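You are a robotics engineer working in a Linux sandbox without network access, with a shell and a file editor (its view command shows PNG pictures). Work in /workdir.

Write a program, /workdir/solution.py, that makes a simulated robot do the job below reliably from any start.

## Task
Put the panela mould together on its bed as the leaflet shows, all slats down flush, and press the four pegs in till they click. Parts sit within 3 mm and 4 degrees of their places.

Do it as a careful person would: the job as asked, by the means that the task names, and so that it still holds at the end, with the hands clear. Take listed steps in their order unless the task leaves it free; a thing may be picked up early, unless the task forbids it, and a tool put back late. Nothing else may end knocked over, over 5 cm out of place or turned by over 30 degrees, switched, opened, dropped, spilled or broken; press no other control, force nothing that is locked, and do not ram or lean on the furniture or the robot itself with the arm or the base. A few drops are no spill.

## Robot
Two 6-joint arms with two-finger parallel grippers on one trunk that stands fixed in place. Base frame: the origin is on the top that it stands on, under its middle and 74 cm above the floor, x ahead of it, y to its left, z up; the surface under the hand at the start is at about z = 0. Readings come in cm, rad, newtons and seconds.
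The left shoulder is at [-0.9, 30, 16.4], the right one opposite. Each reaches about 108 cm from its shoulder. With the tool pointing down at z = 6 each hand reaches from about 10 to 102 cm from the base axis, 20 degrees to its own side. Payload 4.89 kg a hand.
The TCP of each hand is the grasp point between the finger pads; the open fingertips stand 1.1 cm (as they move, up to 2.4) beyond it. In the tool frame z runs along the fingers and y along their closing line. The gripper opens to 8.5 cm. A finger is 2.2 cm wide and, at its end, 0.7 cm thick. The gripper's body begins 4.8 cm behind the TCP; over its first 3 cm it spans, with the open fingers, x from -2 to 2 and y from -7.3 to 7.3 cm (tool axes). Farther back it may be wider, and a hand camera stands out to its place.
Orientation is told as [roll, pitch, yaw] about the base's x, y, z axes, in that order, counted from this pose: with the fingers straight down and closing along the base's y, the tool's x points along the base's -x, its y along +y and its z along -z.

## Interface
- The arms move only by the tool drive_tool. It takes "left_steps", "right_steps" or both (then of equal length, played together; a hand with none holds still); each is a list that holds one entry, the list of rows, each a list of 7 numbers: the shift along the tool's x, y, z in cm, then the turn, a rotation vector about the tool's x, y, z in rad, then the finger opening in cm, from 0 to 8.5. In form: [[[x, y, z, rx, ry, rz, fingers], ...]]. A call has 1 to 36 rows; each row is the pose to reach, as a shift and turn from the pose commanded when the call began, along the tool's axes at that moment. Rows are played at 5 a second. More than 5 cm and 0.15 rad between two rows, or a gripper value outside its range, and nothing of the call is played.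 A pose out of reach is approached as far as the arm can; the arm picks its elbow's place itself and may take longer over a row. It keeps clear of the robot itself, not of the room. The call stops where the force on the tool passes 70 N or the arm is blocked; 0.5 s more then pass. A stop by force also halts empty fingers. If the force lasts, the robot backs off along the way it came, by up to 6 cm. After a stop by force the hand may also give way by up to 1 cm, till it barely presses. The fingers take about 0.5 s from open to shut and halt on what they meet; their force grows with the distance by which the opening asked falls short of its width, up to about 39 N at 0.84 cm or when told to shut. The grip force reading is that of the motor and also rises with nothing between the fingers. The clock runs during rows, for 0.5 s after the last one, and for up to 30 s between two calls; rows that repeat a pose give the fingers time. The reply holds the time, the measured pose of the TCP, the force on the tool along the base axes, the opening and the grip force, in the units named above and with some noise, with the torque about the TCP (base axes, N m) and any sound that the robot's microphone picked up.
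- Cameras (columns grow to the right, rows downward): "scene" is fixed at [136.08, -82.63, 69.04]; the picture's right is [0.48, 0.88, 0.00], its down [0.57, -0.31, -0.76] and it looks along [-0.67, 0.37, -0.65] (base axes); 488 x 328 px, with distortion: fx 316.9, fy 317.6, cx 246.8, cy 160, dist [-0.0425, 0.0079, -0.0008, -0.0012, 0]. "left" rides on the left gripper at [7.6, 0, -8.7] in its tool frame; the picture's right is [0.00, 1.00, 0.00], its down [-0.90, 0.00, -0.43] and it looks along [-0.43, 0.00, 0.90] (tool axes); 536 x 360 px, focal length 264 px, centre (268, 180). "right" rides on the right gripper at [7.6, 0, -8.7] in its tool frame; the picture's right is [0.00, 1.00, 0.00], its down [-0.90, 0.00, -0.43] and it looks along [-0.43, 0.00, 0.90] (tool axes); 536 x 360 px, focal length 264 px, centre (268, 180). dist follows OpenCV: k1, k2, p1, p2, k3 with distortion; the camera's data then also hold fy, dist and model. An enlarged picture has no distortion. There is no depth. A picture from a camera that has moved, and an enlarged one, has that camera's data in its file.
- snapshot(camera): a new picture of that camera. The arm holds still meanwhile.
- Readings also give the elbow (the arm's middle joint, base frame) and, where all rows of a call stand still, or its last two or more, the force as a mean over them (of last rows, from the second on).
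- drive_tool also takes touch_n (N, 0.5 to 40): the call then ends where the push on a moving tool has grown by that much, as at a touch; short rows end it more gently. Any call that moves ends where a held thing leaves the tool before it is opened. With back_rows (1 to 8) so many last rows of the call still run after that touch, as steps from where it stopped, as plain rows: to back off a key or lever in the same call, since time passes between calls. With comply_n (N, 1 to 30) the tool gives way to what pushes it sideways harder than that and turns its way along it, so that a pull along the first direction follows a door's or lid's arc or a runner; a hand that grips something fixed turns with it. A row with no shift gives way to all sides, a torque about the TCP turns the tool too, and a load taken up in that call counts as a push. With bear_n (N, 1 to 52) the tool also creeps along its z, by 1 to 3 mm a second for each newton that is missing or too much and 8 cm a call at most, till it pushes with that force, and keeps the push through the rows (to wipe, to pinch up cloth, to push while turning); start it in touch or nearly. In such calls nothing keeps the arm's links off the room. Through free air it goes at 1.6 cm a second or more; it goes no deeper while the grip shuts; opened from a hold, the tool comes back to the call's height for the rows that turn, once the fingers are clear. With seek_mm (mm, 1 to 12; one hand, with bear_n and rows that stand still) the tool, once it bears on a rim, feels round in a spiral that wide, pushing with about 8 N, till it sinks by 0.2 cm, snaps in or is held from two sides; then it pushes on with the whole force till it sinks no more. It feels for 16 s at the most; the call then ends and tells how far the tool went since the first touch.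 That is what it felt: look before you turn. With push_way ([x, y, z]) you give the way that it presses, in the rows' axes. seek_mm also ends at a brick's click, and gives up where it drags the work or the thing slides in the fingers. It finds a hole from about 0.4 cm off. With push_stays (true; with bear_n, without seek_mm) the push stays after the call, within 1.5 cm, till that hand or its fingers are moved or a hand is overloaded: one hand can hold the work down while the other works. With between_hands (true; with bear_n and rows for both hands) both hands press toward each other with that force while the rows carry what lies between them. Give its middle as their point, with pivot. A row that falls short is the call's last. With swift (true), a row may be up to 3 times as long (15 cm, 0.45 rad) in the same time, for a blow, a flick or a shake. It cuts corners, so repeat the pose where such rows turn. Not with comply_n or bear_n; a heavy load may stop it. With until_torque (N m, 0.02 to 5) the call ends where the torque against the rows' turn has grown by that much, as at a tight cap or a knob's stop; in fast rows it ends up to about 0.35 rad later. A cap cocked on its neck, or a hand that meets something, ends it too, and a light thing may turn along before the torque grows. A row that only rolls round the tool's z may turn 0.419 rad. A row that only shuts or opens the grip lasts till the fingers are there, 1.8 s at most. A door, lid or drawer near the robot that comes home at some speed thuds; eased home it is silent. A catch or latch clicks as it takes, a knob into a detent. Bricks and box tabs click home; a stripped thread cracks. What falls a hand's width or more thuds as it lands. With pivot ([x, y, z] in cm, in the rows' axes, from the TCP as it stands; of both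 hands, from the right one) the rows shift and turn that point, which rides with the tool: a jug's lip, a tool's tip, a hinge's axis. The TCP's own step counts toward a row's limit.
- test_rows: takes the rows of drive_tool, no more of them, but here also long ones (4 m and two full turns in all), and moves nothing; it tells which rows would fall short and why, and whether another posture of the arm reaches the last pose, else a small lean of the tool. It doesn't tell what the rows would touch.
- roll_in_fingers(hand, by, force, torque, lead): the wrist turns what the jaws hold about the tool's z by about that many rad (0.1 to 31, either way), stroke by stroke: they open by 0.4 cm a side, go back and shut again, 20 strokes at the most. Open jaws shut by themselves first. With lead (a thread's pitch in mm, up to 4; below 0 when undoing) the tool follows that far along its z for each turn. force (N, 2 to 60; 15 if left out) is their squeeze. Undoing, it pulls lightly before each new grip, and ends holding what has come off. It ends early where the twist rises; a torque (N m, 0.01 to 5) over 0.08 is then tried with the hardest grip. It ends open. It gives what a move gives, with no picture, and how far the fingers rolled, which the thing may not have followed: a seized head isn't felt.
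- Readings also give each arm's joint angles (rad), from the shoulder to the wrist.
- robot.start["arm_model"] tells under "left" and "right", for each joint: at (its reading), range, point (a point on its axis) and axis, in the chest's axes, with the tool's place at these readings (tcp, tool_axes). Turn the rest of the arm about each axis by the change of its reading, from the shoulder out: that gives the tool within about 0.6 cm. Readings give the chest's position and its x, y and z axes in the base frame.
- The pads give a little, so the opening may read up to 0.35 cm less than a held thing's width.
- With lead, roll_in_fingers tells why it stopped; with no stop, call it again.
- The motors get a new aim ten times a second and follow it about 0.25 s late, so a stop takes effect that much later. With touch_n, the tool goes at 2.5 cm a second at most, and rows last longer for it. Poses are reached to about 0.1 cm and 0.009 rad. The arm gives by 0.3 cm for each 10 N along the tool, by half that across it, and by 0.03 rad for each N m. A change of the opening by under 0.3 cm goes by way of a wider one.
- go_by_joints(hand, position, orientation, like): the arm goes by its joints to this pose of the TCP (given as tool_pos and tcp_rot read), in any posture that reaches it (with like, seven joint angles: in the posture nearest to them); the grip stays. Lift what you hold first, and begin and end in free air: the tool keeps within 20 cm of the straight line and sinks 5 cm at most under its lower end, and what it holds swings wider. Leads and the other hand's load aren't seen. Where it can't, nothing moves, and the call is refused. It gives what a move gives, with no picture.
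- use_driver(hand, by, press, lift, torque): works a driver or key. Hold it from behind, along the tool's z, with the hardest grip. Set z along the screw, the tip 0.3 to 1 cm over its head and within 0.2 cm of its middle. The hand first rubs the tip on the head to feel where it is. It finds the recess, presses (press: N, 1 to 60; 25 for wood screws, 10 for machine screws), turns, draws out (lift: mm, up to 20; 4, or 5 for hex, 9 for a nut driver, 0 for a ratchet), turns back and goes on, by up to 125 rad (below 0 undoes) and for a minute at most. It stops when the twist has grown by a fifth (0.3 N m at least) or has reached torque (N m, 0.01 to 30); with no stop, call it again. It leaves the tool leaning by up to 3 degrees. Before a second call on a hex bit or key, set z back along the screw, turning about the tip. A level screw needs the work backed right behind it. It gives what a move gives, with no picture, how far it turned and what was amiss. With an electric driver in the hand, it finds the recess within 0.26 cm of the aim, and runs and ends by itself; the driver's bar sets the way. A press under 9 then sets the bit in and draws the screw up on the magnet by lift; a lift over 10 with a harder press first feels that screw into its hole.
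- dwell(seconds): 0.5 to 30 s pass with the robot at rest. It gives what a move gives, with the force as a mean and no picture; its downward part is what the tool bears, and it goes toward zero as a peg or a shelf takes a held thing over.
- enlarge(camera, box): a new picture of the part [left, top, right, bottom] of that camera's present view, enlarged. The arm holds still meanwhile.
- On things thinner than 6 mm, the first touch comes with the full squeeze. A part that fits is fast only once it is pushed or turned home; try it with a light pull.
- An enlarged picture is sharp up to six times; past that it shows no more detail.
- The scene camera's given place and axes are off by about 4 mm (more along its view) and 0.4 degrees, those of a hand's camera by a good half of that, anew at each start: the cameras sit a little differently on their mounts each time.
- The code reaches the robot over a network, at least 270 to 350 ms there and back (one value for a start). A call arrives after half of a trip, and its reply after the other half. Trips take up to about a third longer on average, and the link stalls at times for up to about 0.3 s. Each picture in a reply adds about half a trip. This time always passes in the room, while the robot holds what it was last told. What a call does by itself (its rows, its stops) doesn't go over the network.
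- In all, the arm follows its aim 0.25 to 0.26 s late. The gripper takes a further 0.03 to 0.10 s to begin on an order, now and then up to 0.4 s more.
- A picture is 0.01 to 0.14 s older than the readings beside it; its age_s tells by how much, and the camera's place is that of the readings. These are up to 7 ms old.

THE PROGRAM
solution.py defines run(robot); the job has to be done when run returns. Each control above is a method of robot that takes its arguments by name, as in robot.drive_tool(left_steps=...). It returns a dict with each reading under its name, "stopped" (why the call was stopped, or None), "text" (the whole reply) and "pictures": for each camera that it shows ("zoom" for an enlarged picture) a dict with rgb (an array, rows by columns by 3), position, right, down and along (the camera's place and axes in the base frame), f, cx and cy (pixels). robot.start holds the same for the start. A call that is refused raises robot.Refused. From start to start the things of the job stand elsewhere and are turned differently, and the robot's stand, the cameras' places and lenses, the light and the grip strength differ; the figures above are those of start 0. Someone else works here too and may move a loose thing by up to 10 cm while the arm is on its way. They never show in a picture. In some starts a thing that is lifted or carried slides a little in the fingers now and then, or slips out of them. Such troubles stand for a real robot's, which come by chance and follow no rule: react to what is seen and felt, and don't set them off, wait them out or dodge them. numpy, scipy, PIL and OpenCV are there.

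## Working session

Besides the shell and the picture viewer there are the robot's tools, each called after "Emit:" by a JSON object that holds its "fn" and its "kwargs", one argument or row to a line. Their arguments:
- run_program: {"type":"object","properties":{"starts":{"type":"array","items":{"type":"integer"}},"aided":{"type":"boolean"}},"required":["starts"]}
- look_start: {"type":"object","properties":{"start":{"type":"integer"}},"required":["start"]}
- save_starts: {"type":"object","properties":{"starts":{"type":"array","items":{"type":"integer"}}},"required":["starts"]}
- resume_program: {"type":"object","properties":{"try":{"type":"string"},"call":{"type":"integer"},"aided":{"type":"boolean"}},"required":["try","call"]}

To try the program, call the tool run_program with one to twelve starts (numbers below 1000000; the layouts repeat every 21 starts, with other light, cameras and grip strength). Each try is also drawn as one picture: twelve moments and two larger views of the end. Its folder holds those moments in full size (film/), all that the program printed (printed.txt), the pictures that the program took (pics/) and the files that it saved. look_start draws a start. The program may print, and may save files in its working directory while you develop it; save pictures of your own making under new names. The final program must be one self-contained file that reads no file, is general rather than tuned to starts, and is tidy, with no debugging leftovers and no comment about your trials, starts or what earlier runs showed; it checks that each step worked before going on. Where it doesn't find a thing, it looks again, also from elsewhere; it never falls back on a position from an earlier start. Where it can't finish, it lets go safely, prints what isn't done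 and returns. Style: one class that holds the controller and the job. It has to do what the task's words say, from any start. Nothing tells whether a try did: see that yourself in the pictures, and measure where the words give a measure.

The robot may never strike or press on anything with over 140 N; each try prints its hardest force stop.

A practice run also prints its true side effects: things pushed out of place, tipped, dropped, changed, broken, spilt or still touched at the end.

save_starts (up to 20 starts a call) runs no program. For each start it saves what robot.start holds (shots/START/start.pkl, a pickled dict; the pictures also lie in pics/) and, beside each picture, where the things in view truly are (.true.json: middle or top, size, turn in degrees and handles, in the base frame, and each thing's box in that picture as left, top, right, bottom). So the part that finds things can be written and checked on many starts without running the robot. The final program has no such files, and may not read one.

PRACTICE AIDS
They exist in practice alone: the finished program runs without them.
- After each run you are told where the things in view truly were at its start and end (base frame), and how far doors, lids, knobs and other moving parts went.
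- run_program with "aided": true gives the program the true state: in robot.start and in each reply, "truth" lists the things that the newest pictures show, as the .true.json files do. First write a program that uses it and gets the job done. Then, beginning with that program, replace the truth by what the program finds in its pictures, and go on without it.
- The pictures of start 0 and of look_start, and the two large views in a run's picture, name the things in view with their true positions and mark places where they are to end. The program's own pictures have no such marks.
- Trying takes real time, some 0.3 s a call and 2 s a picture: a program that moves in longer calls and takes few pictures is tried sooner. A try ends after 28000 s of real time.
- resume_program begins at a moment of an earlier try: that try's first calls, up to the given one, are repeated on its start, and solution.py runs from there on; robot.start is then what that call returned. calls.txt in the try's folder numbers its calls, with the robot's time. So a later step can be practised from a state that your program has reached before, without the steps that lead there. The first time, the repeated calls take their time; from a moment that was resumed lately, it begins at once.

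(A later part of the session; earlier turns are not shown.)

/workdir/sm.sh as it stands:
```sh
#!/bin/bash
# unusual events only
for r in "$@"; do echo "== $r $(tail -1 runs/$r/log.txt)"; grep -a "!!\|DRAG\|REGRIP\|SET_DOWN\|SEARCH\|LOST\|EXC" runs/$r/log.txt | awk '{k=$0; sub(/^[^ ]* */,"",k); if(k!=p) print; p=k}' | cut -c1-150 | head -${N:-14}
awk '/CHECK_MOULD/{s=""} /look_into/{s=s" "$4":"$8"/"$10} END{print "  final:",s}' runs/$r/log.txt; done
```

Emit:
{"fn": "run_program", "kwargs": {
  "starts": [1014,1015,1016,1017,1018,1019,1020,1021,1022,1030,1031,1023]
}}

```text
start 1014: the program ran to its end; ended at 921 s after 431 calls; force stops 0; side effects: none; picture: runs/022_start1014/film.png
truly, at the start (base frame, cm): panela mould bed middle [60.0, -41.5, 2.2], turned 138.0 degrees; long slat middle [93.0, -66.5, 2.8], turned -132.0 degrees; long slat middle [86.4, -66.2, 2.8], turned 53.0 degrees; long slat middle [84.8, -59.1, 2.8], turned -132.0 degrees; cross slat middle [43.0, -27.4, 2.8], turned -132.0 degrees; end beam middle [44.5, -16.7, 2.8], turned 41.0 degrees; cross slat middle [40.3, -13.2, 2.8], turned -137.0 degrees; end beam middle [37.1, -1.1, 2.7], turned -96.0 degrees; locking peg middle [66.5, -20.8, 3.5], turned 112.0 degrees; locking peg middle [92.6, -42.5, 3.5], turned -42.0 degrees; locking peg middle [82.0, -35.3, 3.5], turned -127.0 degrees; locking peg middle [73.1, -66.9, 1.7], turned 131.0 degrees; mould leaflet middle [44.0, -60.0, 13.3], turned 134.0 degrees; cross slat board middle [42.0, -15.0, 0.5], turned 133.0 degrees
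truly, at the end (base frame, cm): panela mould bed middle [60.0, -41.5, 2.2], turned 138.0 degrees; long slat middle [64.2, -36.9, 4.9], turned 138.0 degrees; long slat middle [56.0, -46.2, 4.9], turned -42.0 degrees; long slat middle [60.1, -41.5, 4.9], turned 138.0 degrees; cross slat middle [62.7, -43.8, 4.9], turned -131.0 degrees; end beam middle [68.3, -48.8, 4.9], turned 48.0 degrees; cross slat middle [57.4, -39.2, 4.9], turned -131.0 degrees; end beam middle [51.9, -34.2, 4.9], turned -132.0 degrees; locking peg middle [45.8, -41.0, 5.2], turned 116.0 degrees; locking peg middle [62.3, -55.6, 5.2], turned -52.0 degrees; locking peg middle [74.3, -42.0, 5.2], turned -119.0 degrees; locking peg middle [57.8, -27.4, 5.2], turned -15.0 degrees; long slat board middle [85.9, -60.1, 2.3], turned 138.0 degrees; mould leaflet middle [44.0, -60.0, 13.3], turned 134.0 degrees; cross slat board middle [42.0, -15.0, 0.5], turned 133.0 degrees
All slats are flush and all pegs are home.

start 1015: the program ran to its end; ended at 1563 s after 467 calls; force stops 0; side effects: none; picture: runs/022_start1015/film.png
truly, at the start (base frame, cm): panela mould bed middle [62.1, -41.5, 2.2], turned -45.0 degrees; long slat middle [97.8, -62.7, 2.8], turned -144.0 degrees; long slat middle [79.3, -71.8, 2.8], turned 40.0 degrees; long slat middle [85.6, -58.7, 2.8], turned -135.0 degrees; cross slat middle [53.6, -17.9, 2.8], turned -119.0 degrees; end beam middle [42.8, -16.8, 2.8], turned -132.0 degrees; cross slat middle [28.7, -1.0, 0.6], turned -146.0 degrees; end beam middle [30.9, -19.7, 2.8], turned 56.0 degrees; locking peg middle [84.2, -35.7, 3.5], turned 108.0 degrees; locking peg middle [72.2, -24.5, 3.5], turned -152.0 degrees; locking peg middle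 [88.8, -37.5, 3.5], turned -49.0 degrees; locking peg middle [71.3, -64.6, 1.8], turned 38.0 degrees; cross slat board middle [40.2, -14.5, 0.5], turned 138.0 degrees; mould leaflet middle [49.7, -64.8, 13.3], turned 133.0 degrees; red t-shirt middle [19.1, 15.5, 3.5]
truly, at the end (base frame, cm): panela mould bed middle [62.1, -41.5, 2.2], turned -45.0 degrees; long slat middle [66.4, -37.1, 4.9], turned -45.0 degrees; long slat middle [62.0, -41.5, 4.9], turned 135.0 degrees; long slat middle [57.7, -45.9, 4.9], turned 135.0 degrees; cross slat middle [64.5, -43.9, 4.9], turned -135.0 degrees; end beam middle [54.3, -33.7, 4.9], turned -135.0 degrees; cross slat middle [59.5, -39.0, 4.9], turned -135.0 degrees; end beam middle [69.8, -49.3, 4.9], turned 45.0 degrees; locking peg middle [47.8, -40.2, 5.2], turned 136.0 degrees; locking peg middle [63.4, -55.8, 5.2], turned 155.0 degrees; locking peg middle [76.3, -42.8, 5.2], turned -73.0 degrees; locking peg middle [60.7, -27.3, 5.2], turned 106.0 degrees; cross slat board middle [40.2, -14.5, 0.5], turned 138.0 degrees; mould leaflet middle [49.7, -64.8, 13.3], turned 133.0 degrees
All slats are flush and all pegs are home.

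start 1016: the program ran to its end; ended at 2003 s after 547 calls; force stops 0; side effects: none; picture: runs/022_start1016/film.png
truly, at the start (base frame, cm): panela mould bed middle [64.3, -43.4, 2.2], turned 137.0 degrees; long slat middle [84.7, -73.0, 2.8], turned -136.0 degrees; long slat middle [103.5, -72.0, 1.8], turned 47.0 degrees; long slat middle [89.1, -60.2, 2.8], turned 44.0 degrees; cross slat middle [36.0, -4.7, 1.8], turned -137.0 degrees; end beam middle [57.1, -20.5, 2.8], turned 39.0 degrees; cross slat middle [43.8, -17.0, 2.8], turned -135.0 degrees; end beam middle [39.6, -12.7, 2.8], turned -135.0 degrees; locking peg middle [92.9, -41.6, 3.5], turned -108.0 degrees; locking peg middle [87.0, -47.4, 1.4], turned 110.0 degrees; locking peg middle [78.8, -68.2, 4.0], turned 47.0 degrees; locking peg middle [85.6, -39.9, 3.5], turned 113.0 degrees; mould leaflet middle [42.0, -62.4, 13.3], turned 135.0 degrees; cross slat board middle [45.6, -18.7, 0.5], turned 135.0 degrees; red t-shirt middle [22.7, 11.9, 3.5]
truly, at the end (base frame, cm): panela mould bed middle [64.3, -43.4, 2.2], turned 137.0 degrees; long slat middle [64.3, -43.4, 4.9], turned -43.0 degrees; long slat middle [68.6, -38.9, 4.9], turned 137.0 degrees; long slat middle [60.1, -47.9, 4.9], turned 137.0 degrees; cross slat middle [66.9, -45.8, 4.9], turned -133.0 degrees; end beam middle [56.3, -35.9, 4.9], turned 47.0 degrees; cross slat middle [61.7, -41.0, 4.9], turned -133.0 degrees; end beam middle [72.4, -50.8, 4.9], turned -133.0 degrees; locking peg middle [50.1, -42.6, 5.2], turned -125.0 degrees; locking peg middle [78.6, -44.2, 5.2], turned 167.0 degrees; locking peg middle [62.5, -29.2, 7.8], turned 62.0 degrees; locking peg middle [66.2, -57.5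, 5.2], turned 12.0 degrees; cross slat board middle [45.6, -18.7, 0.5], turned 135.0 degrees; mould leaflet middle [42.0, -62.4, 13.3], turned 135.0 degrees
Trying again: the fingers can't get at the peg.
Trying again: the fingers can't get at the peg.
n.py", line 2036, in g
    if after: after(self, r, b, *a, **k)
              ~~~~~^^^^^^^^^^^^^^^^^^^^^
  File "solution.py", line 2046, in _call
    if self.readings['time_s'] > 2000: raise KeyError('too long')
                                       ^^^^^^^^^^^^^^^^^^^^^^^^^^
KeyError: 'too long'

start 1017: the program ran to its end; ended at 2031 s after 565 calls; force stops 0; side effects: none; picture: runs/022_start1017/film.png
truly, at the start (base frame, cm): panela mould bed middle [62.9, -38.9, 2.2], turned 135.0 degrees; long slat middle [87.8, -70.0, 2.8], turned -135.0 degrees; long slat middle [99.3, -70.1, 0.9], turned 55.0 degrees; long slat middle [85.6, -58.7, 2.8], turned -135.0 degrees; cross slat middle [63.3, -16.8, 2.5], turned 117.0 degrees; end beam middle [44.6, -17.7, 2.8], turned -135.0 degrees; cross slat middle [44.3, -9.1, 2.8], turned 64.0 degrees; end beam middle [27.3, -10.0, 2.6], turned -158.0 degrees; locking peg middle [85.2, -32.7, 3.5], turned 20.0 degrees; locking peg middle [71.8, -24.3, 3.5], turned 101.0 degrees; locking peg middle [61.7, -58.7, 3.5], turned -130.0 degrees; locking peg middle [74.3, -51.1, 0.8], turned 116.0 degrees; mould leaflet middle [43.2, -58.7, 13.3], turned 135.0 degrees; cross slat board middle [42.1, -15.2, 0.5], turned 135.0 degrees; long slat board middle [86.6, -59.7, 2.3], turned 135.0 degrees
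truly, at the end (base frame, cm): panela mould bed middle [62.9, -38.9, 2.2], turned 135.0 degrees; long slat middle [62.9, -38.9, 4.9], turned -45.0 degrees; long slat middle [67.3, -34.5, 4.9], turned 135.0 degrees; long slat middle [58.6, -43.3, 4.9], turned -45.0 degrees; cross slat middle [60.5, -36.5, 4.9], turned 45.0 degrees; end beam middle [70.7, -46.6, 4.9], turned -135.0 degrees; cross slat middle [65.4, -41.3, 4.9], turned 45.0 degrees; end beam middle [55.1, -31.2, 4.9], turned -135.0 degrees; locking peg middle [48.7, -37.5, 5.2], turned -44.0 degrees; locking peg middle [64.3, -53.1, 5.2], turned 136.0 degrees; locking peg middle [77.2, -40.2, 5.2], turned -92.0 degrees; locking peg middle [61.6, -24.7, 5.2], turned -165.0 degrees; cross slat board middle [42.1, -15.2, 0.5], turned 135.0 degrees; mould leaflet middle [43.2, -58.7, 13.3], turned 135.0 degrees
Trying again: the long slat slipped out of the right hand.
Trying again: the long slat slipped out of the right hand.
n.py", line 2036, in g
    if after: after(self, r, b, *a, **k)
              ~~~~~^^^^^^^^^^^^^^^^^^^^^
  File "solution.py", line 2046, in _call
    if self.readings['time_s'] > 2000: raise KeyError('too long')
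                                       ^^^^^^^^^^^^^^^^^^^^^^^^^^
KeyError: 'too long'

start 1018: the program ran to its end; ended at 1766 s after 524 calls; force stops 0; side effects: none; picture: runs/022_start1018/film.png
truly, at the start (base frame, cm): panela mould bed middle [61.3, -42.0, 2.2], turned 134.0 degrees; long slat middle [89.6, -74.2, 2.8], turned 63.0 degrees; long slat middle [89.4, -64.0, 2.8], turned -134.0 degrees; long slat middle [85.4, -60.2, 2.8], turned -134.0 degrees; cross slat middle [39.3, -22.1, 2.8], turned 42.0 degrees; end beam middle [27.5, -7.5, 1.1], turned 49.0 degrees; cross slat middle [42.5, -28.2, 2.8], turned -116.0 degrees; end beam middle [37.7, -8.2, 2.8], turned -136.0 degrees; locking peg middle [101.4, -61.6, 1.8], turned -61.0 degrees; locking peg middle [94.1, -43.1, 3.5], turned -33.0 degrees; locking peg middle [81.8, -35.5, 3.5], turned -109.0 degrees; locking peg middle [85.5, -54.6, 1.8], turned -23.0 degrees; mould leaflet middle [48.3, -66.2, 13.3], turned 145.0 degrees; cross slat board middle [43.6, -14.3, 0.5], turned 134.0 degrees
truly, at the end (base frame, cm): panela mould bed middle [61.3, -42.0, 2.2], turned 134.0 degrees; long slat middle [65.7, -37.7, 4.9], turned 134.0 degrees; long slat middle [56.8, -46.3, 4.9], turned 134.0 degrees; long slat middle [61.3, -42.0, 4.9], turned -46.0 degrees; cross slat middle [58.9, -39.5, 4.9], turned 44.0 degrees; end beam middle [53.6, -34.1, 4.9], turned 44.0 degrees; cross slat middle [63.7, -44.5, 4.9], turned -136.0 degrees; end beam middle [68.9, -49.9, 4.9], turned -136.0 degrees; locking peg middle [75.4, -43.6, 5.2], turned 32.0 degrees; locking peg middle [47.1, -40.5, 5.2], turned -23.0 degrees; locking peg middle [62.4, -56.2, 5.2], turned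 -110.0 degrees; locking peg middle [60.1, -27.8, 5.2], turned 45.0 degrees; mould leaflet middle [48.3, -66.2, 13.3], turned 145.0 degrees; long slat board middle [86.5, -61.2, 2.3], turned 136.0 degrees; cross slat board middle [43.6, -14.3, 0.5], turned 134.0 degrees
Trying again: the cross slat slipped out of the right hand.
All slats are flush and all pegs are home.

start 1019: the program ran to its end; ended at 1879 s after 530 calls; force stops 0; side effects: none; picture: runs/022_start1019/film.png
truly, at the start (base frame, cm): panela mould bed middle [62.3, -39.7, 2.2], turned -42.0 degrees; long slat middle [95.6, -66.5, 2.8], turned -134.0 degrees; long slat middle [91.7, -62.7, 2.8], turned -134.0 degrees; long slat middle [85.2, -61.0, 2.8], turned -137.0 degrees; cross slat middle [53.8, -12.4, 2.8], turned 54.0 degrees; end beam middle [32.4, 2.6, 1.1], turned 45.0 degrees; cross slat middle [35.0, -11.1, 2.8], turned -127.0 degrees; end beam middle [40.5, -21.7, 2.8], turned 53.0 degrees; locking peg middle [66.3, -63.1, 3.5], turned 52.0 degrees; locking peg middle [78.6, -51.6, 1.4], turned -79.0 degrees; locking peg middle [76.0, -55.5, 1.8], turned -41.0 degrees; locking peg middle [83.0, -32.7, 3.5], turned -129.0 degrees; mould leaflet middle [47.1, -66.3, 13.3], turned 127.0 degrees; cross slat board middle [40.1, -13.3, 0.5], turned 142.0 degrees
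truly, at the end (base frame, cm): panela mould bed middle [62.3, -39.7, 2.2], turned -42.0 degrees; long slat middle [66.5, -35.0, 4.9], turned -42.0 degrees; long slat middle [62.4, -39.6, 4.9], turned 138.0 degrees; long slat middle [58.2, -44.2, 4.9], turned -42.0 degrees; cross slat middle [59.7, -37.3, 4.9], turned 48.0 degrees; end beam middle [54.1, -32.3, 4.9], turned -132.0 degrees; cross slat middle [65.0, -42.0, 4.9], turned -132.0 degrees; end beam middle [70.5, -47.0, 4.9], turned 48.0 degrees; locking peg middle [48.1, -39.1, 5.2], turned 179.0 degrees; locking peg middle [76.6, -40.2, 5.2], turned -32.0 degrees; locking peg middle [60.3, -25.5, 5.2], turned -147.0 degrees; locking peg middle [64.4, -53.8, 5.2], turned -168.0 degrees; mould leaflet middle [47.1, -66.3, 13.3], turned 127.0 degrees; long slat board middle [88.8, -59.9, 2.3], turned 136.0 degrees
All slats are flush and all pegs are home.

start 1020: the program ran to its end; ended at 1723 s after 496 calls; force stops 0; side effects: none; picture: runs/022_start1020/film.png
truly, at the start (base frame, cm): panela mould bed middle [62.9, -38.9, 2.2], turned 135.0 degrees; long slat middle [95.7, -66.7, 2.8], turned -136.0 degrees; long slat middle [92.6, -65.0, 2.8], turned 41.0 degrees; long slat middle [88.1, -58.8, 2.8], turned -136.0 degrees; cross slat middle [34.4, -0.4, 1.8], turned -132.0 degrees; end beam middle [38.5, -24.0, 2.8], turned 63.0 degrees; cross slat middle [40.3, -13.4, 2.8], turned -135.0 degrees; end beam middle [36.1, -9.2, 2.8], turned -135.0 degrees; locking peg middle [75.6, -66.4, 1.6], turned -48.0 degrees; locking peg middle [75.7, -31.4, 3.5], turned 72.0 degrees; locking peg middle [99.3, -52.1, 1.8], turned -40.0 degrees; locking peg middle [81.3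, -46.4, 0.8], turned 111.0 degrees; mould leaflet middle [50.9, -68.3, 13.3], turned 139.0 degrees; cross slat board middle [42.1, -15.2, 0.5], turned 135.0 degrees; red t-shirt middle [19.1, 15.5, 3.5]
truly, at the end (base frame, cm): panela mould bed middle [62.9, -38.9, 2.2], turned 135.0 degrees; long slat middle [67.3, -34.5, 4.9], turned -45.0 degrees; long slat middle [62.9, -38.9, 4.9], turned 135.0 degrees; long slat middle [58.5, -43.3, 4.9], turned -45.0 degrees; cross slat middle [65.4, -41.4, 4.9], turned -135.0 degrees; end beam middle [70.7, -46.6, 4.9], turned 45.0 degrees; cross slat middle [60.5, -36.5, 4.9], turned -135.0 degrees; end beam middle [55.2, -31.2, 4.9], turned -135.0 degrees; locking peg middle [77.2, -40.2, 5.2], turned -167.0 degrees; locking peg middle [64.3, -53.1, 5.2], turned 108.0 degrees; locking peg middle [48.7, -37.5, 5.2], turned -62.0 degrees; locking peg middle [61.6, -24.7, 5.2], turned -72.0 degrees; cross slat board middle [42.1, -15.2, 0.5], turned 135.0 degrees; mould leaflet middle [50.9, -68.3, 13.3], turned 139.0 degrees
truly, parts that move: snack box inner wall turns from 90 (shut) to 0 (open) degrees: -0 at the start, -0 to -0 on the way, -0 at the end; snack box front wall turns from 90 (shut) to 0 (open) degrees: -0 at the start, -0 to -0 on the way, -0 at the end
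All slats are flush and all pegs are home.

start 1021: the program ran to its end; ended at 1496 s after 454 calls; force stops 0; side effects: none; picture: runs/022_start1021/film.png
truly, at the start (base frame, cm): panela mould bed middle [62.9, -38.9, 2.2], turned 135.0 degrees; long slat middle [89.2, -69.6, 2.8], turned 34.0 degrees; long slat middle [91.8, -55.5, 2.8], turned 44.0 degrees; long slat middle [84.9, -56.6, 2.8], turned 45.0 degrees; cross slat middle [48.3, -21.3, 2.8], turned -122.0 degrees; end beam middle [44.4, -11.1, 2.8], turned -107.0 degrees; cross slat middle [37.8, -12.3, 2.8], turned -119.0 degrees; end beam middle [27.9, -4.9, 2.6], turned 23.0 degrees; locking peg middle [77.2, -49.8, 3.5], turned 157.0 degrees; locking peg middle [77.7, -69.0, 3.5], turned 98.0 degrees; locking peg middle [59.0, -56.3, 3.5], turned 128.0 degrees; locking peg middle [80.6, -36.5, 3.5], turned -88.0 degrees; mould leaflet middle [37.3, -59.2, 13.3], turned 141.0 degrees; cross slat board middle [40.0, -13.5, 0.5], turned 151.0 degrees; red t-shirt middle [19.1, 15.5, 3.5]
truly, at the end (base frame, cm): panela mould bed middle [62.9, -38.9, 2.2], turned 135.0 degrees; long slat middle [58.6, -43.3, 4.9], turned 135.0 degrees; long slat middle [67.4, -34.5, 4.9], turned -45.0 degrees; long slat middle [63.0, -38.9, 4.9], turned 135.0 degrees; cross slat middle [65.4, -41.4, 4.9], turned -135.0 degrees; end beam middle [55.3, -31.1, 4.9], turned -135.0 degrees; cross slat middle [60.5, -36.4, 4.9], turned -135.0 degrees; end beam middle [70.8, -46.6, 4.9], turned 45.0 degrees; locking peg middle [64.3, -53.1, 5.2], turned 121.0 degrees; locking peg middle [77.2, -40.2, 5.2], turned 118.0 degrees; locking peg middle [61.6, -24.7, 5.2], turned 139.0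 degrees; locking peg middle [48.7, -37.5, 5.2], turned -117.0 degrees; cross slat board middle [40.0, -13.5, 0.5], turned 151.0 degrees; mould leaflet middle [37.3, -59.2, 13.3], turned 141.0 degrees
Trying again: the end beam seems to have moved.
All slats are flush and all pegs are home.

start 1022: the program ran to its end; ended at 1425 s after 428 calls; force stops 0; side effects: none; picture: runs/022_start1022/film.png
truly, at the start (base frame, cm): panela mould bed middle [66.5, -42.4, 2.2], turned 135.0 degrees; long slat middle [94.3, -77.1, 2.8], turned 46.0 degrees; long slat middle [92.7, -66.5, 2.8], turned -136.0 degrees; long slat middle [88.9, -62.5, 2.8], turned -136.0 degrees; cross slat middle [45.8, -28.7, 2.8], turned 38.0 degrees; end beam middle [44.9, -17.6, 2.8], turned -139.0 degrees; cross slat middle [37.9, 1.3, 2.6], turned -42.0 degrees; end beam middle [27.2, -8.2, 2.4], turned 28.0 degrees; locking peg middle [71.4, -71.5, 3.5], turned 147.0 degrees; locking peg middle [82.9, -33.7, 3.5], turned 66.0 degrees; locking peg middle [87.3, -42.8, 3.5], turned 4.0 degrees; locking peg middle [66.5, -62.9, 3.5], turned -113.0 degrees; cross slat board middle [42.6, -15.0, 0.5], turned 131.0 degrees; mould leaflet middle [49.1, -69.8, 13.3], turned 137.0 degrees
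truly, at the end (base frame, cm): panela mould bed middle [66.5, -42.4, 2.2], turned 135.0 degrees; long slat middle [70.9, -38.0, 4.9], turned 135.0 degrees; long slat middle [66.5, -42.4, 4.9], turned -45.0 degrees; long slat middle [62.1, -46.8, 4.9], turned 135.0 degrees; cross slat middle [69.0, -44.9, 4.9], turned 45.0 degrees; end beam middle [74.2, -50.3, 4.9], turned -135.0 degrees; cross slat middle [64.0, -40.0, 4.9], turned 45.0 degrees; end beam middle [58.7, -34.6, 4.9], turned 45.0 degrees; locking peg middle [65.1, -28.2, 5.2], turned 176.0 degrees; locking peg middle [67.8, -56.6, 5.2], turned -2.0 degrees; locking peg middle [80.7, -43.7, 5.2], turned 13.0 degrees; locking peg middle [52.3, -41.1, 5.2], turned -64.0 degrees; long slat board middle [90.0, -63.6, 2.3], turned 134.0 degrees; mould leaflet middle [49.1, -69.8, 13.3], turned 137.0 degrees
truly, parts that move: snack box left side turns from 90 (shut) to 0 (open) degrees: 0 at the start, 0 to 0 on the way, 0 at the end
All slats are flush and all pegs are home.

start 1030: the program ran to its end; ended at 1532 s after 455 calls; force stops 0; side effects: none; picture: runs/022_start1030/film.png
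truly, at the start (base frame, cm): panela mould bed middle [62.4, -40.0, 2.2], turned -52.0 degrees; long slat middle [93.0, -69.0, 2.8], turned -139.0 degrees; long slat middle [89.4, -64.8, 2.8], turned -139.0 degrees; long slat middle [91.3, -77.3, 1.8], turned 37.0 degrees; cross slat middle [47.6, -22.2, 2.8], turned -134.0 degrees; end beam middle [43.2, -18.1, 2.8], turned -134.0 degrees; cross slat middle [38.9, -13.9, 2.8], turned -134.0 degrees; end beam middle [36.2, -5.4, 2.8], turned -132.0 degrees; locking peg middle [82.6, -63.6, 1.8], turned 171.0 degrees; locking peg middle [72.8, -24.9, 3.5], turned 171.0 degrees; locking peg middle [78.1, -28.0, 3.5], turned -137.0 degrees; locking peg middle [76.9, -69.9, 1.8], turned 2.0 degrees; mould leaflet middle [47.0, -67.3, 13.3], turned 139.0 degrees; cross slat board middle [40.7, -15.6, 0.5], turned 136.0 degrees; red t-shirt middle [19.1, 15.5, 3.5]
truly, at the end (base frame, cm): panela mould bed middle [62.4, -40.0, 2.2], turned -52.0 degrees; long slat middle [62.4, -40.0, 4.9], turned -52.0 degrees; long slat middle [57.5, -43.8, 4.9], turned -52.0 degrees; long slat middle [67.3, -36.2, 4.9], turned 128.0 degrees; cross slat middle [64.5, -42.8, 4.9], turned -142.0 degrees; end beam middle [55.6, -31.3, 4.9], turned -142.0 degrees; cross slat middle [60.2, -37.2, 4.9], turned -142.0 degrees; end beam middle [69.1, -48.7, 4.9], turned -142.0 degrees; locking peg middle [62.9, -25.7, 5.2], turned 46.0 degrees; locking peg middle [61.9, -54.3, 5.2], turned 135.0 degrees; locking peg middle [76.3, -43.2, 5.2], turned 112.0 degrees; locking peg middle [48.5, -36.9, 5.2], turned 52.0 degrees; long slat board middle [86.8, -61.8, 2.3], turned 131.0 degrees; mould leaflet middle [47.0, -67.3, 13.3], turned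 139.0 degrees
All slats are flush and all pegs are home.

start 1031: the program ran to its end; ended at 1677 s after 476 calls; force stops 0; side effects: none; picture: runs/022_start1031/film.png
truly, at the start (base frame, cm): panela mould bed middle [62.8, -40.1, 2.2], turned 133.0 degrees; long slat middle [91.9, -70.3, 2.8], turned 30.0 degrees; long slat middle [89.5, -62.6, 2.8], turned -135.0 degrees; long slat middle [97.4, -46.3, 1.8], turned 137.0 degrees; cross slat middle [58.4, -17.4, 2.8], turned 48.0 degrees; end beam middle [45.2, -16.5, 2.8], turned -139.0 degrees; cross slat middle [41.1, -13.2, 2.8], turned -139.0 degrees; end beam middle [36.9, -0.1, 2.6], turned 22.0 degrees; locking peg middle [87.8, -58.0, 1.8], turned -152.0 degrees; locking peg middle [81.1, -49.0, 1.8], turned 133.0 degrees; locking peg middle [77.4, -28.5, 3.5], turned 94.0 degrees; locking peg middle [77.1, -67.0, 1.8], turned -158.0 degrees; mould leaflet middle [35.0, -54.8, 13.3], turned 121.0 degrees; cross slat board middle [42.9, -13.9, 0.5], turned 131.0 degrees; red t-shirt middle [19.1, 15.5, 3.5]
truly, at the end (base frame, cm): panela mould bed middle [62.8, -40.1, 2.2], turned 133.0 degrees; long slat middle [67.4, -35.9, 4.9], turned 133.0 degrees; long slat middle [62.8, -40.1, 4.9], turned -47.0 degrees; long slat middle [58.3, -44.3, 4.9], turned 133.0 degrees; cross slat middle [65.2, -42.7, 4.9], turned 43.0 degrees; end beam middle [70.3, -48.2, 4.9], turned -137.0 degrees; cross slat middle [60.4, -37.6, 4.9], turned -137.0 degrees; end beam middle [55.4, -32.0, 4.9], turned 43.0 degrees; locking peg middle [48.7, -38.3, 5.2], turned -133.0 degrees; locking peg middle [62.0, -25.8, 5.2], turned 73.0 degrees; locking peg middle [63.7, -54.3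, 5.2], turned 98.0 degrees; locking peg middle [77.0, -42.0, 5.2], turned -33.0 degrees; long slat board middle [86.6, -59.7, 2.3], turned 135.0 degrees; mould leaflet middle [35.0, -54.8, 13.3], turned 121.0 degrees; cross slat board middle [42.9, -13.9, 0.5], turned 131.0 degrees
Trying again: the end beam is not where it was.
All slats are flush and all pegs are home.

start 1023: the program did not end by itself; ended at 104 s after 35 calls; force stops 0; side effects: none; picture: runs/022_start1023/film.png
truly, at the start (base frame, cm): panela mould bed middle [61.8, -38.8, 2.2], turned 138.0 degrees; long slat middle [93.4, -66.4, 2.8], turned -135.0 degrees; long slat middle [89.5, -62.6, 2.8], turned -135.0 degrees; long slat middle [70.1, -69.6, 2.6], turned 41.0 degrees; cross slat middle [29.3, -22.7, 2.8], turned 52.0 degrees; end beam middle [46.2, -15.3, 2.8], turned 37.0 degrees; cross slat middle [28.4, -17.1, 2.8], turned -134.0 degrees; end beam middle [30.6, -2.3, 2.5], turned -51.0 degrees; locking peg middle [84.6, -39.2, 3.5], turned 119.0 degrees; locking peg middle [68.2, -65.3, 3.5], turned -77.0 degrees; locking peg middle [74.3, -71.5, 3.5], turned -139.0 degrees; locking peg middle [91.7, -38.3, 3.5], turned -97.0 degrees; mould leaflet middle [35.2, -55.3, 13.3], turned 140.0 degrees; cross slat board middle [39.4, -17.7, 0.5], turned 135.0 degrees; red t-shirt middle [19.1, 15.5, 3.5]
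truly, at the end (base frame, cm): panela mould bed middle [61.8, -38.8, 2.2], turned 138.0 degrees; long slat middle [93.4, -66.4, 2.8], turned -135.0 degrees; long slat middle [89.5, -62.6, 2.8], turned -135.0 degrees; long slat middle [70.1, -69.6, 2.6], turned 41.0 degrees; cross slat middle [29.3, -22.7, 2.8], turned 52.0 degrees; end beam middle [46.2, -15.3, 2.8], turned 37.0 degrees; cross slat middle [28.4, -17.1, 2.8], turned -134.0 degrees; end beam middle [30.6, -2.3, 2.5], turned -51.0 degrees; locking peg middle [84.6, -39.2, 3.5], turned 119.0 degrees; locking peg middle [68.2, -65.3, 3.5], turned -77.0 degrees; locking peg middle [74.3, -71.5, 3.5], turned -139.0 degrees; locking peg middle [91.7, -38.3, 3.5], turned -97.0 degrees; cross slat board middle [39.4, -17.7, 0.5], turned 135.0 degrees; long slat board middle [86.6, -59.7, 2.3], turned 135.0 degrees
truly, parts that move: snack box front wall turns from 90 (shut) to 0 (open) degrees: -0 at the start, -0 to -0 on the way, -0 at the end
```

```bash
cd /workdir; N=14 ./sm.sh $(ls runs | grep ^022); echo; cat runs/022_start1023/printed.txt; cat runs/022_start1023/log.txt; tail -5 runs/022_start1023/calls.txt; ls -la runs/022_start1023
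```

```text
== 022_start1014 [431|921|259] END
  final:  long:0.67/0.07 long:0.70/0.05 long:0.65/0.06 cros:0.75/0.02 cros:0.75/0.04 end:0.73/0.06 end:0.78/0.08 peg:0.70/0.06 peg:0.65/0.07 peg:0.72/0.14 peg:0.73/0.06
== 022_start1015 [467|1563|229] END
[49|160|80]   !! MOVED #3 bed (62.04 -41.51 -0.00|h-44.9 t0.0) (61.93 -41.41 -0.00|h-45.0 t0.0)
[183|682|129] REGRIP
[465|1532|211]   !! MOVED #42 bed (61.93 -41.41 -0.00|h-45.0 t0.0) (62.03 -41.52 -0.00|h-44.9 t0.0)
  final:  long:0.65/0.08 long:0.63/0.08 long:0.66/0.09 cros:0.76/0.12 cros:0.77/0.12 end:0.74/0.07 end:0.80/0.14 peg:0.69/0.24 peg:0.70/0.09 peg:0.71/0.08 peg:0.71/0.16
== 022_start1016 [547|2002|407] END
[395|1368|238] SEARCH
[431|1528|285]   DRAG (71.75 -61.17 1.11|h-138.7 t82.8) (np.float64(10.761718990715732), '(73.57 -59.01 4.03|h147.9 t180.0)', array([-3.72, -5.93,  0.
[448|1608|295]   !! pick the fingers can't get at the peg 
[457|1649|331]   DRAG (71.57 -61.13 1.07|h-170.1 t83.0) (np.float64(11.087500333425634), '(73.42 -58.99 3.99|h147.2 t180.0)', array([-3.79, -5.89,  0.
[474|1732|339]   !! pick the fingers can't get at the peg 
[483|1771|387]   DRAG (70.40 -62.94 1.06|h-170.6 t83.3) (np.float64(10.447227932590552), '(72.26 -60.81 3.98|h147.0 t180.0)', array([-2.18, -3.35,  0.
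[508|1887|397] SET_DOWN
[547|2002|407] EXC Traceback (most recent call last):
  final:  long:0.78/0.05 long:0.76/0.07 long:0.78/0.09 cros:0.85/0.16 cros:0.81/0.07 end:0.85/0.10 end:0.87/0.06 peg:0.73/2.43 peg:0.66/2.57 peg:0.69/2.48 peg:0.72/2.59
== 022_start1017 [565|2030|507] END
[56|248|99]   !! pick the long slat slipped out of the right hand 
[56|248|99] LOOK_FOR_LOST
[64|269|100]   !! MOVED #4 bed (62.95 -38.83 0.00|h135.0 t0.0) (62.82 -38.69 0.00|h135.0 t0.0)
[111|451|184]   !! pick the long slat slipped out of the right hand 
[111|451|184] LOOK_FOR_LOST
[167|702|284] REGRIP
[232|926|313]   !! MOVED #22 bed (62.82 -38.69 0.00|h135.0 t0.0) (62.95 -38.84 0.00|h135.0 t0.0)
[481|1729|463]   DRAG (72.68 -52.87 1.07|h-91.1 t83.3) (np.float64(18.958071513906862), '(71.45 -55.51 3.99|h139.1 t180.0)', array([4.59, 5.29, 0.  ])
[505|1839|471] SET_DOWN
[565|2030|507] EXC Traceback (most recent call last):
  final:  long:0.68/0.06 long:0.63/0.05 long:0.71/0.04 cros:0.74/0.05 cros:0.81/0.06 end:0.72/0.05 end:0.79/0.06 peg:0.67/0.18 peg:0.69/0.07 peg:0.71/0.07 peg:0.72/0.12
== 022_start1018 [524|1766|287] END
[182|657|140]   !! go the cross slat slipped out of the right hand 
[191|679|155] LOOK_FOR_LOST
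[214|807|182] REGRIP
  final:  long:0.65/0.05 long:0.68/0.04 long:0.69/0.04 cros:0.76/0.06 cros:0.77/0.05 end:0.71/0.05 end:0.75/0.12 peg:0.72/0.20 peg:0.70/0.07 peg:0.73/0.05 peg:0.70/0.11
== 022_start1019 [530|1879|331] END
[49|180|91]   !! MOVED #3 bed (62.24 -39.57 -0.00|h138.0 t0.0) (62.16 -39.44 -0.00|h137.9 t0.0)
[112|430|122]   !! MOVED #10 rack (88.77 -59.90 -0.00|h45.8 t0.0) (88.76 -59.78 -0.00|h45.8 t0.0)
[124|471|124]   !! MOVED #12 bed (62.16 -39.44 -0.00|h137.9 t0.0) (62.25 -39.60 -0.00|h138.0 t0.0)
[256|922|174] REGRIP
[390|1365|234]   !! MOVED #38 rack (88.76 -59.78 -0.00|h45.8 t0.0) (88.79 -59.91 -0.00|h45.9 t0.0)
[390|1365|263]   DRAG (76.09 -51.83 1.06|h-2.6 t97.9) (np.float64(17.902546258546067), '(77.75 -49.54 3.63|h136.1 t180.0)', array([ -9.71, -10.08,   0
[413|1476|273] SET_DOWN
  final:  long:0.64/0.06 long:0.64/0.06 long:0.62/0.07 cros:0.72/0.05 cros:0.75/0.02 end:0.73/0.12 end:0.76/0.10 peg:0.72/0.06 peg:0.65/0.04 peg:0.67/0.08 peg:0.69/0.08
== 022_start1020 [496|1722|237] END
[320|1119|175] SET_DOWN
  final:  long:0.64/0.06 long:0.63/0.06 long:0.67/0.05 cros:0.74/0.06 cros:0.73/0.05 end:0.74/0.05 end:0.75/0.07 peg:0.67/0.20 peg:0.68/0.09 peg:0.68/0.17 peg:0.73/0.09
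== 022_start1021 [454|1496|250] END
[213|738|158]   !! pick the end beam seems to have moved 
  final:  long:0.67/0.04 long:0.70/0.05 long:0.72/0.06 cros:0.76/0.04 cros:0.78/0.04 end:0.74/0.06 end:0.77/0.11 peg:0.71/0.19 peg:0.73/0.14 peg:0.68/0.04 peg:0.70/0.16
== 022_start1022 [428|1424|214] END
  final:  long:0.66/0.08 long:0.63/0.06 long:0.64/0.07 cros:0.78/0.05 cros:0.72/0.07 end:0.77/0.09 end:0.74/0.10 peg:0.67/0.14 peg:0.67/0.15 peg:0.73/0.09 peg:0.71/0.15
== 022_start1023 [31|67|47]  take_in #2 12  long(89.52 -62.55 2.81|h44.9 t1.3)0.60 long(93.37 -66.42 2.75|h44.9 t0.5)0.59 long(70.11 -69.59 2.59|h-139.3 t3.3)0.55 peg(74.34 -71.42 5.98|h5.8 t0.3)0.72 peg(91.65 -38.30 6.04|h-4.7 t0.3)0.72 peg(84.63 -39.16 6.03|h1.2 t0.5)0.66 peg(68.21 -65.24 6.04|h-11.4 t0.8)0.65 [3, 2, 2, 4]
  final: 
== 022_start1030 [455|1532|229] END
  final:  long:0.67/0.05 long:0.68/0.04 long:0.67/0.04 cros:0.78/0.06 cros:0.75/0.05 end:0.76/0.08 end:0.75/0.05 peg:0.73/0.03 peg:0.76/0.07 peg:0.70/0.06 peg:0.73/0.06
== 022_start1031 [476|1677|280] END
[219|798|160]   !! inspect the end beam is not where it was 
[219|798|160] LOOK_FOR_LOST
[423|1495|250] SET_DOWN
  final:  long:0.65/0.09 long:0.62/0.08 long:0.67/0.09 cros:0.78/0.10 cros:0.72/0.10 end:0.72/0.14 end:0.71/0.06 peg:0.68/0.23 peg:0.72/0.12 peg:0.73/0.08 peg:0.67/0.16

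[31|67|20]  take_in #1 12  end (30.67 -2.25 2.55|h129.0 t3.5)0.77 end (46.24 -15.28 2.83|h37.2 t0.4)0.74 cros(29.32 -22.69 2.84|h51.8 t0.2)0.71 cros(28.48 -17.03 2.84|h-134.0 t0.1)0.69 [0, 2, 2, 0]
[31|67|47]  take_in #2 12  long(89.52 -62.55 2.81|h44.9 t1.3)0.60 long(93.37 -66.42 2.75|h44.9 t0.5)0.59 long(70.11 -69.59 2.59|h-139.3 t3.3)0.55 peg(74.34 -71.42 5.98|h5.8 t0.3)0.72 peg(91.65 -38.30 6.04|h-4.7 t0.3)0.72 peg(84.63 -39.16 6.03|h1.2 t0.5)0.66 peg(68.21 -65.24 6.04|h-11.4 t0.8)0.65 [3, 2, 2, 4]
31 67.3 s enlarge
32 102.3 s drive_tool
33 102.7 s enlarge
34 103.2 s enlarge
35 103.8 s enlarge
total 2060
drwxr-xr-x  4 agent agent    4096 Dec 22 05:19 .
drwxr-xr-x 96 agent agent    4096 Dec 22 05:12 ..
-rw-r--r--  1 agent agent     678 Jan  1  1970 calls.txt
-rw-r--r--  1 agent agent  222997 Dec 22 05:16 dump.pkl
drwxr-xr-x  2 agent agent    4096 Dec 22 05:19 film
-rw-r--r--  1 agent agent 1746639 Jan  1  1970 film.png
-rw-r--r--  1 agent agent     508 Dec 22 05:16 log.txt
drwxr-xr-x  2 agent agent    4096 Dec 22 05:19 pics
-rw-r--r--  1 agent agent       0 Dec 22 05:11 printed.txt
-rw-r--r--  1 agent agent  108568 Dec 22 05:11 solution.py
```

```bash
cd /workdir && for r in 021_start1009 022_start1030 022_start1014 022_start1015; do echo $r; grep -a "survey\|FILL\|END" runs/$r/log.txt | cut -c1-40 | tr '\n' ' '; echo; done; ls -la --time-style=full-iso runs/022_*/log.txt runs/021_*/log.txt | awk '{print $7,$9}'; uptime; free -g; ps aux --sort=-%cpu | head -5
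```

```text
021_start1009
[41|102|64] survey leaf(53.12 -60.20 -0. [41|102|64] FILL long slat (57.45 -43.79 [71|179|80] FILL long slat (62.36 -40.01 [103|239|93] FILL long slat (67.27 -36.2 [135|296|104] FILL cross slat (64.50 -42 [167|357|117] FILL cross slat (60.23 -37 [200|420|129] FILL end beam (69.08 -48.7 [233|484|143] FILL end beam (55.65 -31.3 [266|547|154] FILL peg (61.87 -54.28 7.7 [305|626|166] FILL peg (76.29 -43.17 7.7 [344|700|176] FILL peg (48.44 -36.85 7.7 [383|774|184] FILL peg (62.86 -25.74 7.7 [434|894|217] END 
022_start1030
[41|102|73] survey leaf(53.15 -60.26 0.0 [41|102|73] FILL long slat (57.49 -43.83 [83|323|94] FILL long slat (62.40 -40.05 [114|434|106] FILL long slat (67.31 -36. [146|533|116] FILL cross slat (64.54 -42 [192|679|133] FILL cross slat (60.27 -37 [224|771|144] FILL end beam (69.12 -48.7 [257|881|156] FILL end beam (55.69 -31.3 [290|992|169] FILL peg (61.91 -54.31 7.7 [329|1126|181] FILL peg (76.32 -43.21 7. [368|1249|193] FILL peg (48.48 -36.89 7. [405|1356|201] FILL peg (62.90 -25.78 7. [455|1532|229] END 
022_start1014
[41|105|80] survey leaf(50.78 -53.43 0.0 [41|105|80] FILL long slat (55.88 -46.15 [71|189|97] FILL long slat (59.99 -41.51 [103|256|113] FILL long slat (64.10 -36. [134|312|124] FILL cross slat (62.61 -43 [168|378|136] FILL cross slat (57.37 -39 [201|438|145] FILL end beam (68.23 -48.8 [234|501|158] FILL end beam (51.75 -34.2 [268|567|168] FILL peg (62.19 -55.62 7.7 [306|649|184] FILL peg (45.72 -41.03 7.7 [344|724|199] FILL peg (74.26 -41.99 7.7 [382|796|214] FILL peg (57.79 -27.41 7.7 [431|921|259] END 
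022_start1015
[41|106|72] survey leaf(56.62 -58.35 0.0 [41|106|72] FILL long slat (57.67 -45.90 [71|259|90] FILL long slat (61.93 -41.41 [103|398|103] FILL long slat (66.31 -37. [135|506|113] FILL cross slat (64.40 -43 [167|610|125] FILL cross slat (59.45 -38 [229|810|143] FILL end beam (69.71 -49.1 [262|928|157] FILL end beam (54.14 -33.6 [295|1029|168] FILL peg (63.28 -55.62 7. [333|1152|180] FILL peg (47.71 -40.08 7. [371|1265|190] FILL peg (76.14 -42.74 7. [409|1373|198] FILL peg (60.57 -27.20 7. [467|1563|229] END 
04:50:58.144912253 runs/021_start1002/log.txt
04:49:33.428908199 runs/021_start1003/log.txt
04:49:39.020908467 runs/021_start1004/log.txt
04:51:03.064912489 runs/021_start1005/log.txt
04:48:47.072905981 runs/021_start1006/log.txt
04:53:46.060920289 runs/021_start1007/log.txt
04:48:38.704905580 runs/021_start1008/log.txt
04:48:55.760906397 runs/021_start1009/log.txt
04:50:57.648912230 runs/021_start1010/log.txt
04:51:53.720914913 runs/021_start1011/log.txt
04:56:13.760927357 runs/021_start1012/log.txt
04:50:08.884909896 runs/021_start1013/log.txt
05:43:47.597063926 runs/022_start1014/log.txt
05:57:57.073104578 runs/022_start1015/log.txt
06:08:18.617134322 runs/022_start1016/log.txt
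06:13:09.917148262 runs/022_start1017/log.txt
06:03:54.725121693 runs/022_start1018/log.txt
06:07:34.781132224 runs/022_start1019/log.txt
06:00:07.213110806 runs/022_start1020/log.txt
05:57:23.733102982 runs/022_start1021/log.txt
05:53:41.257092336 runs/022_start1022/log.txt
05:16:53.612986690 runs/022_start1023/log.txt
05:56:23.085100080 runs/022_start1030/log.txt
06:00:17.333111290 runs/022_start1031/log.txt
 06:17:01 up 12:11,  0 users,  load average: 0.03, 0.34, 1.49
               total        used        free      shared  buff/cache   available
Mem:               3           0           3           0           0           3
Swap:              0           0           0
USER       PID %CPU %MEM    VSZ   RSS TTY      STAT START   TIME COMMAND
root      8682  0.9  0.0      0     0 ?        I    05:19   0:31 [kdamond.0]
root         1  0.6  0.3  68492 14008 ?        S<Ll Dec21   5:00 /process_api --firecracker-init --addr 0.0.0.0:2024 --max-ws-buffer-size 32768 --block-local-connections --log-vsock-port 5002 --control-vsock-port 5001 --listen-vsock-port 2024 --tcp-readiness-only --auth-required
root     15191  0.1  0.0      0     0 ?        I    05:42   0:02 [kworker/0:1-events]
```

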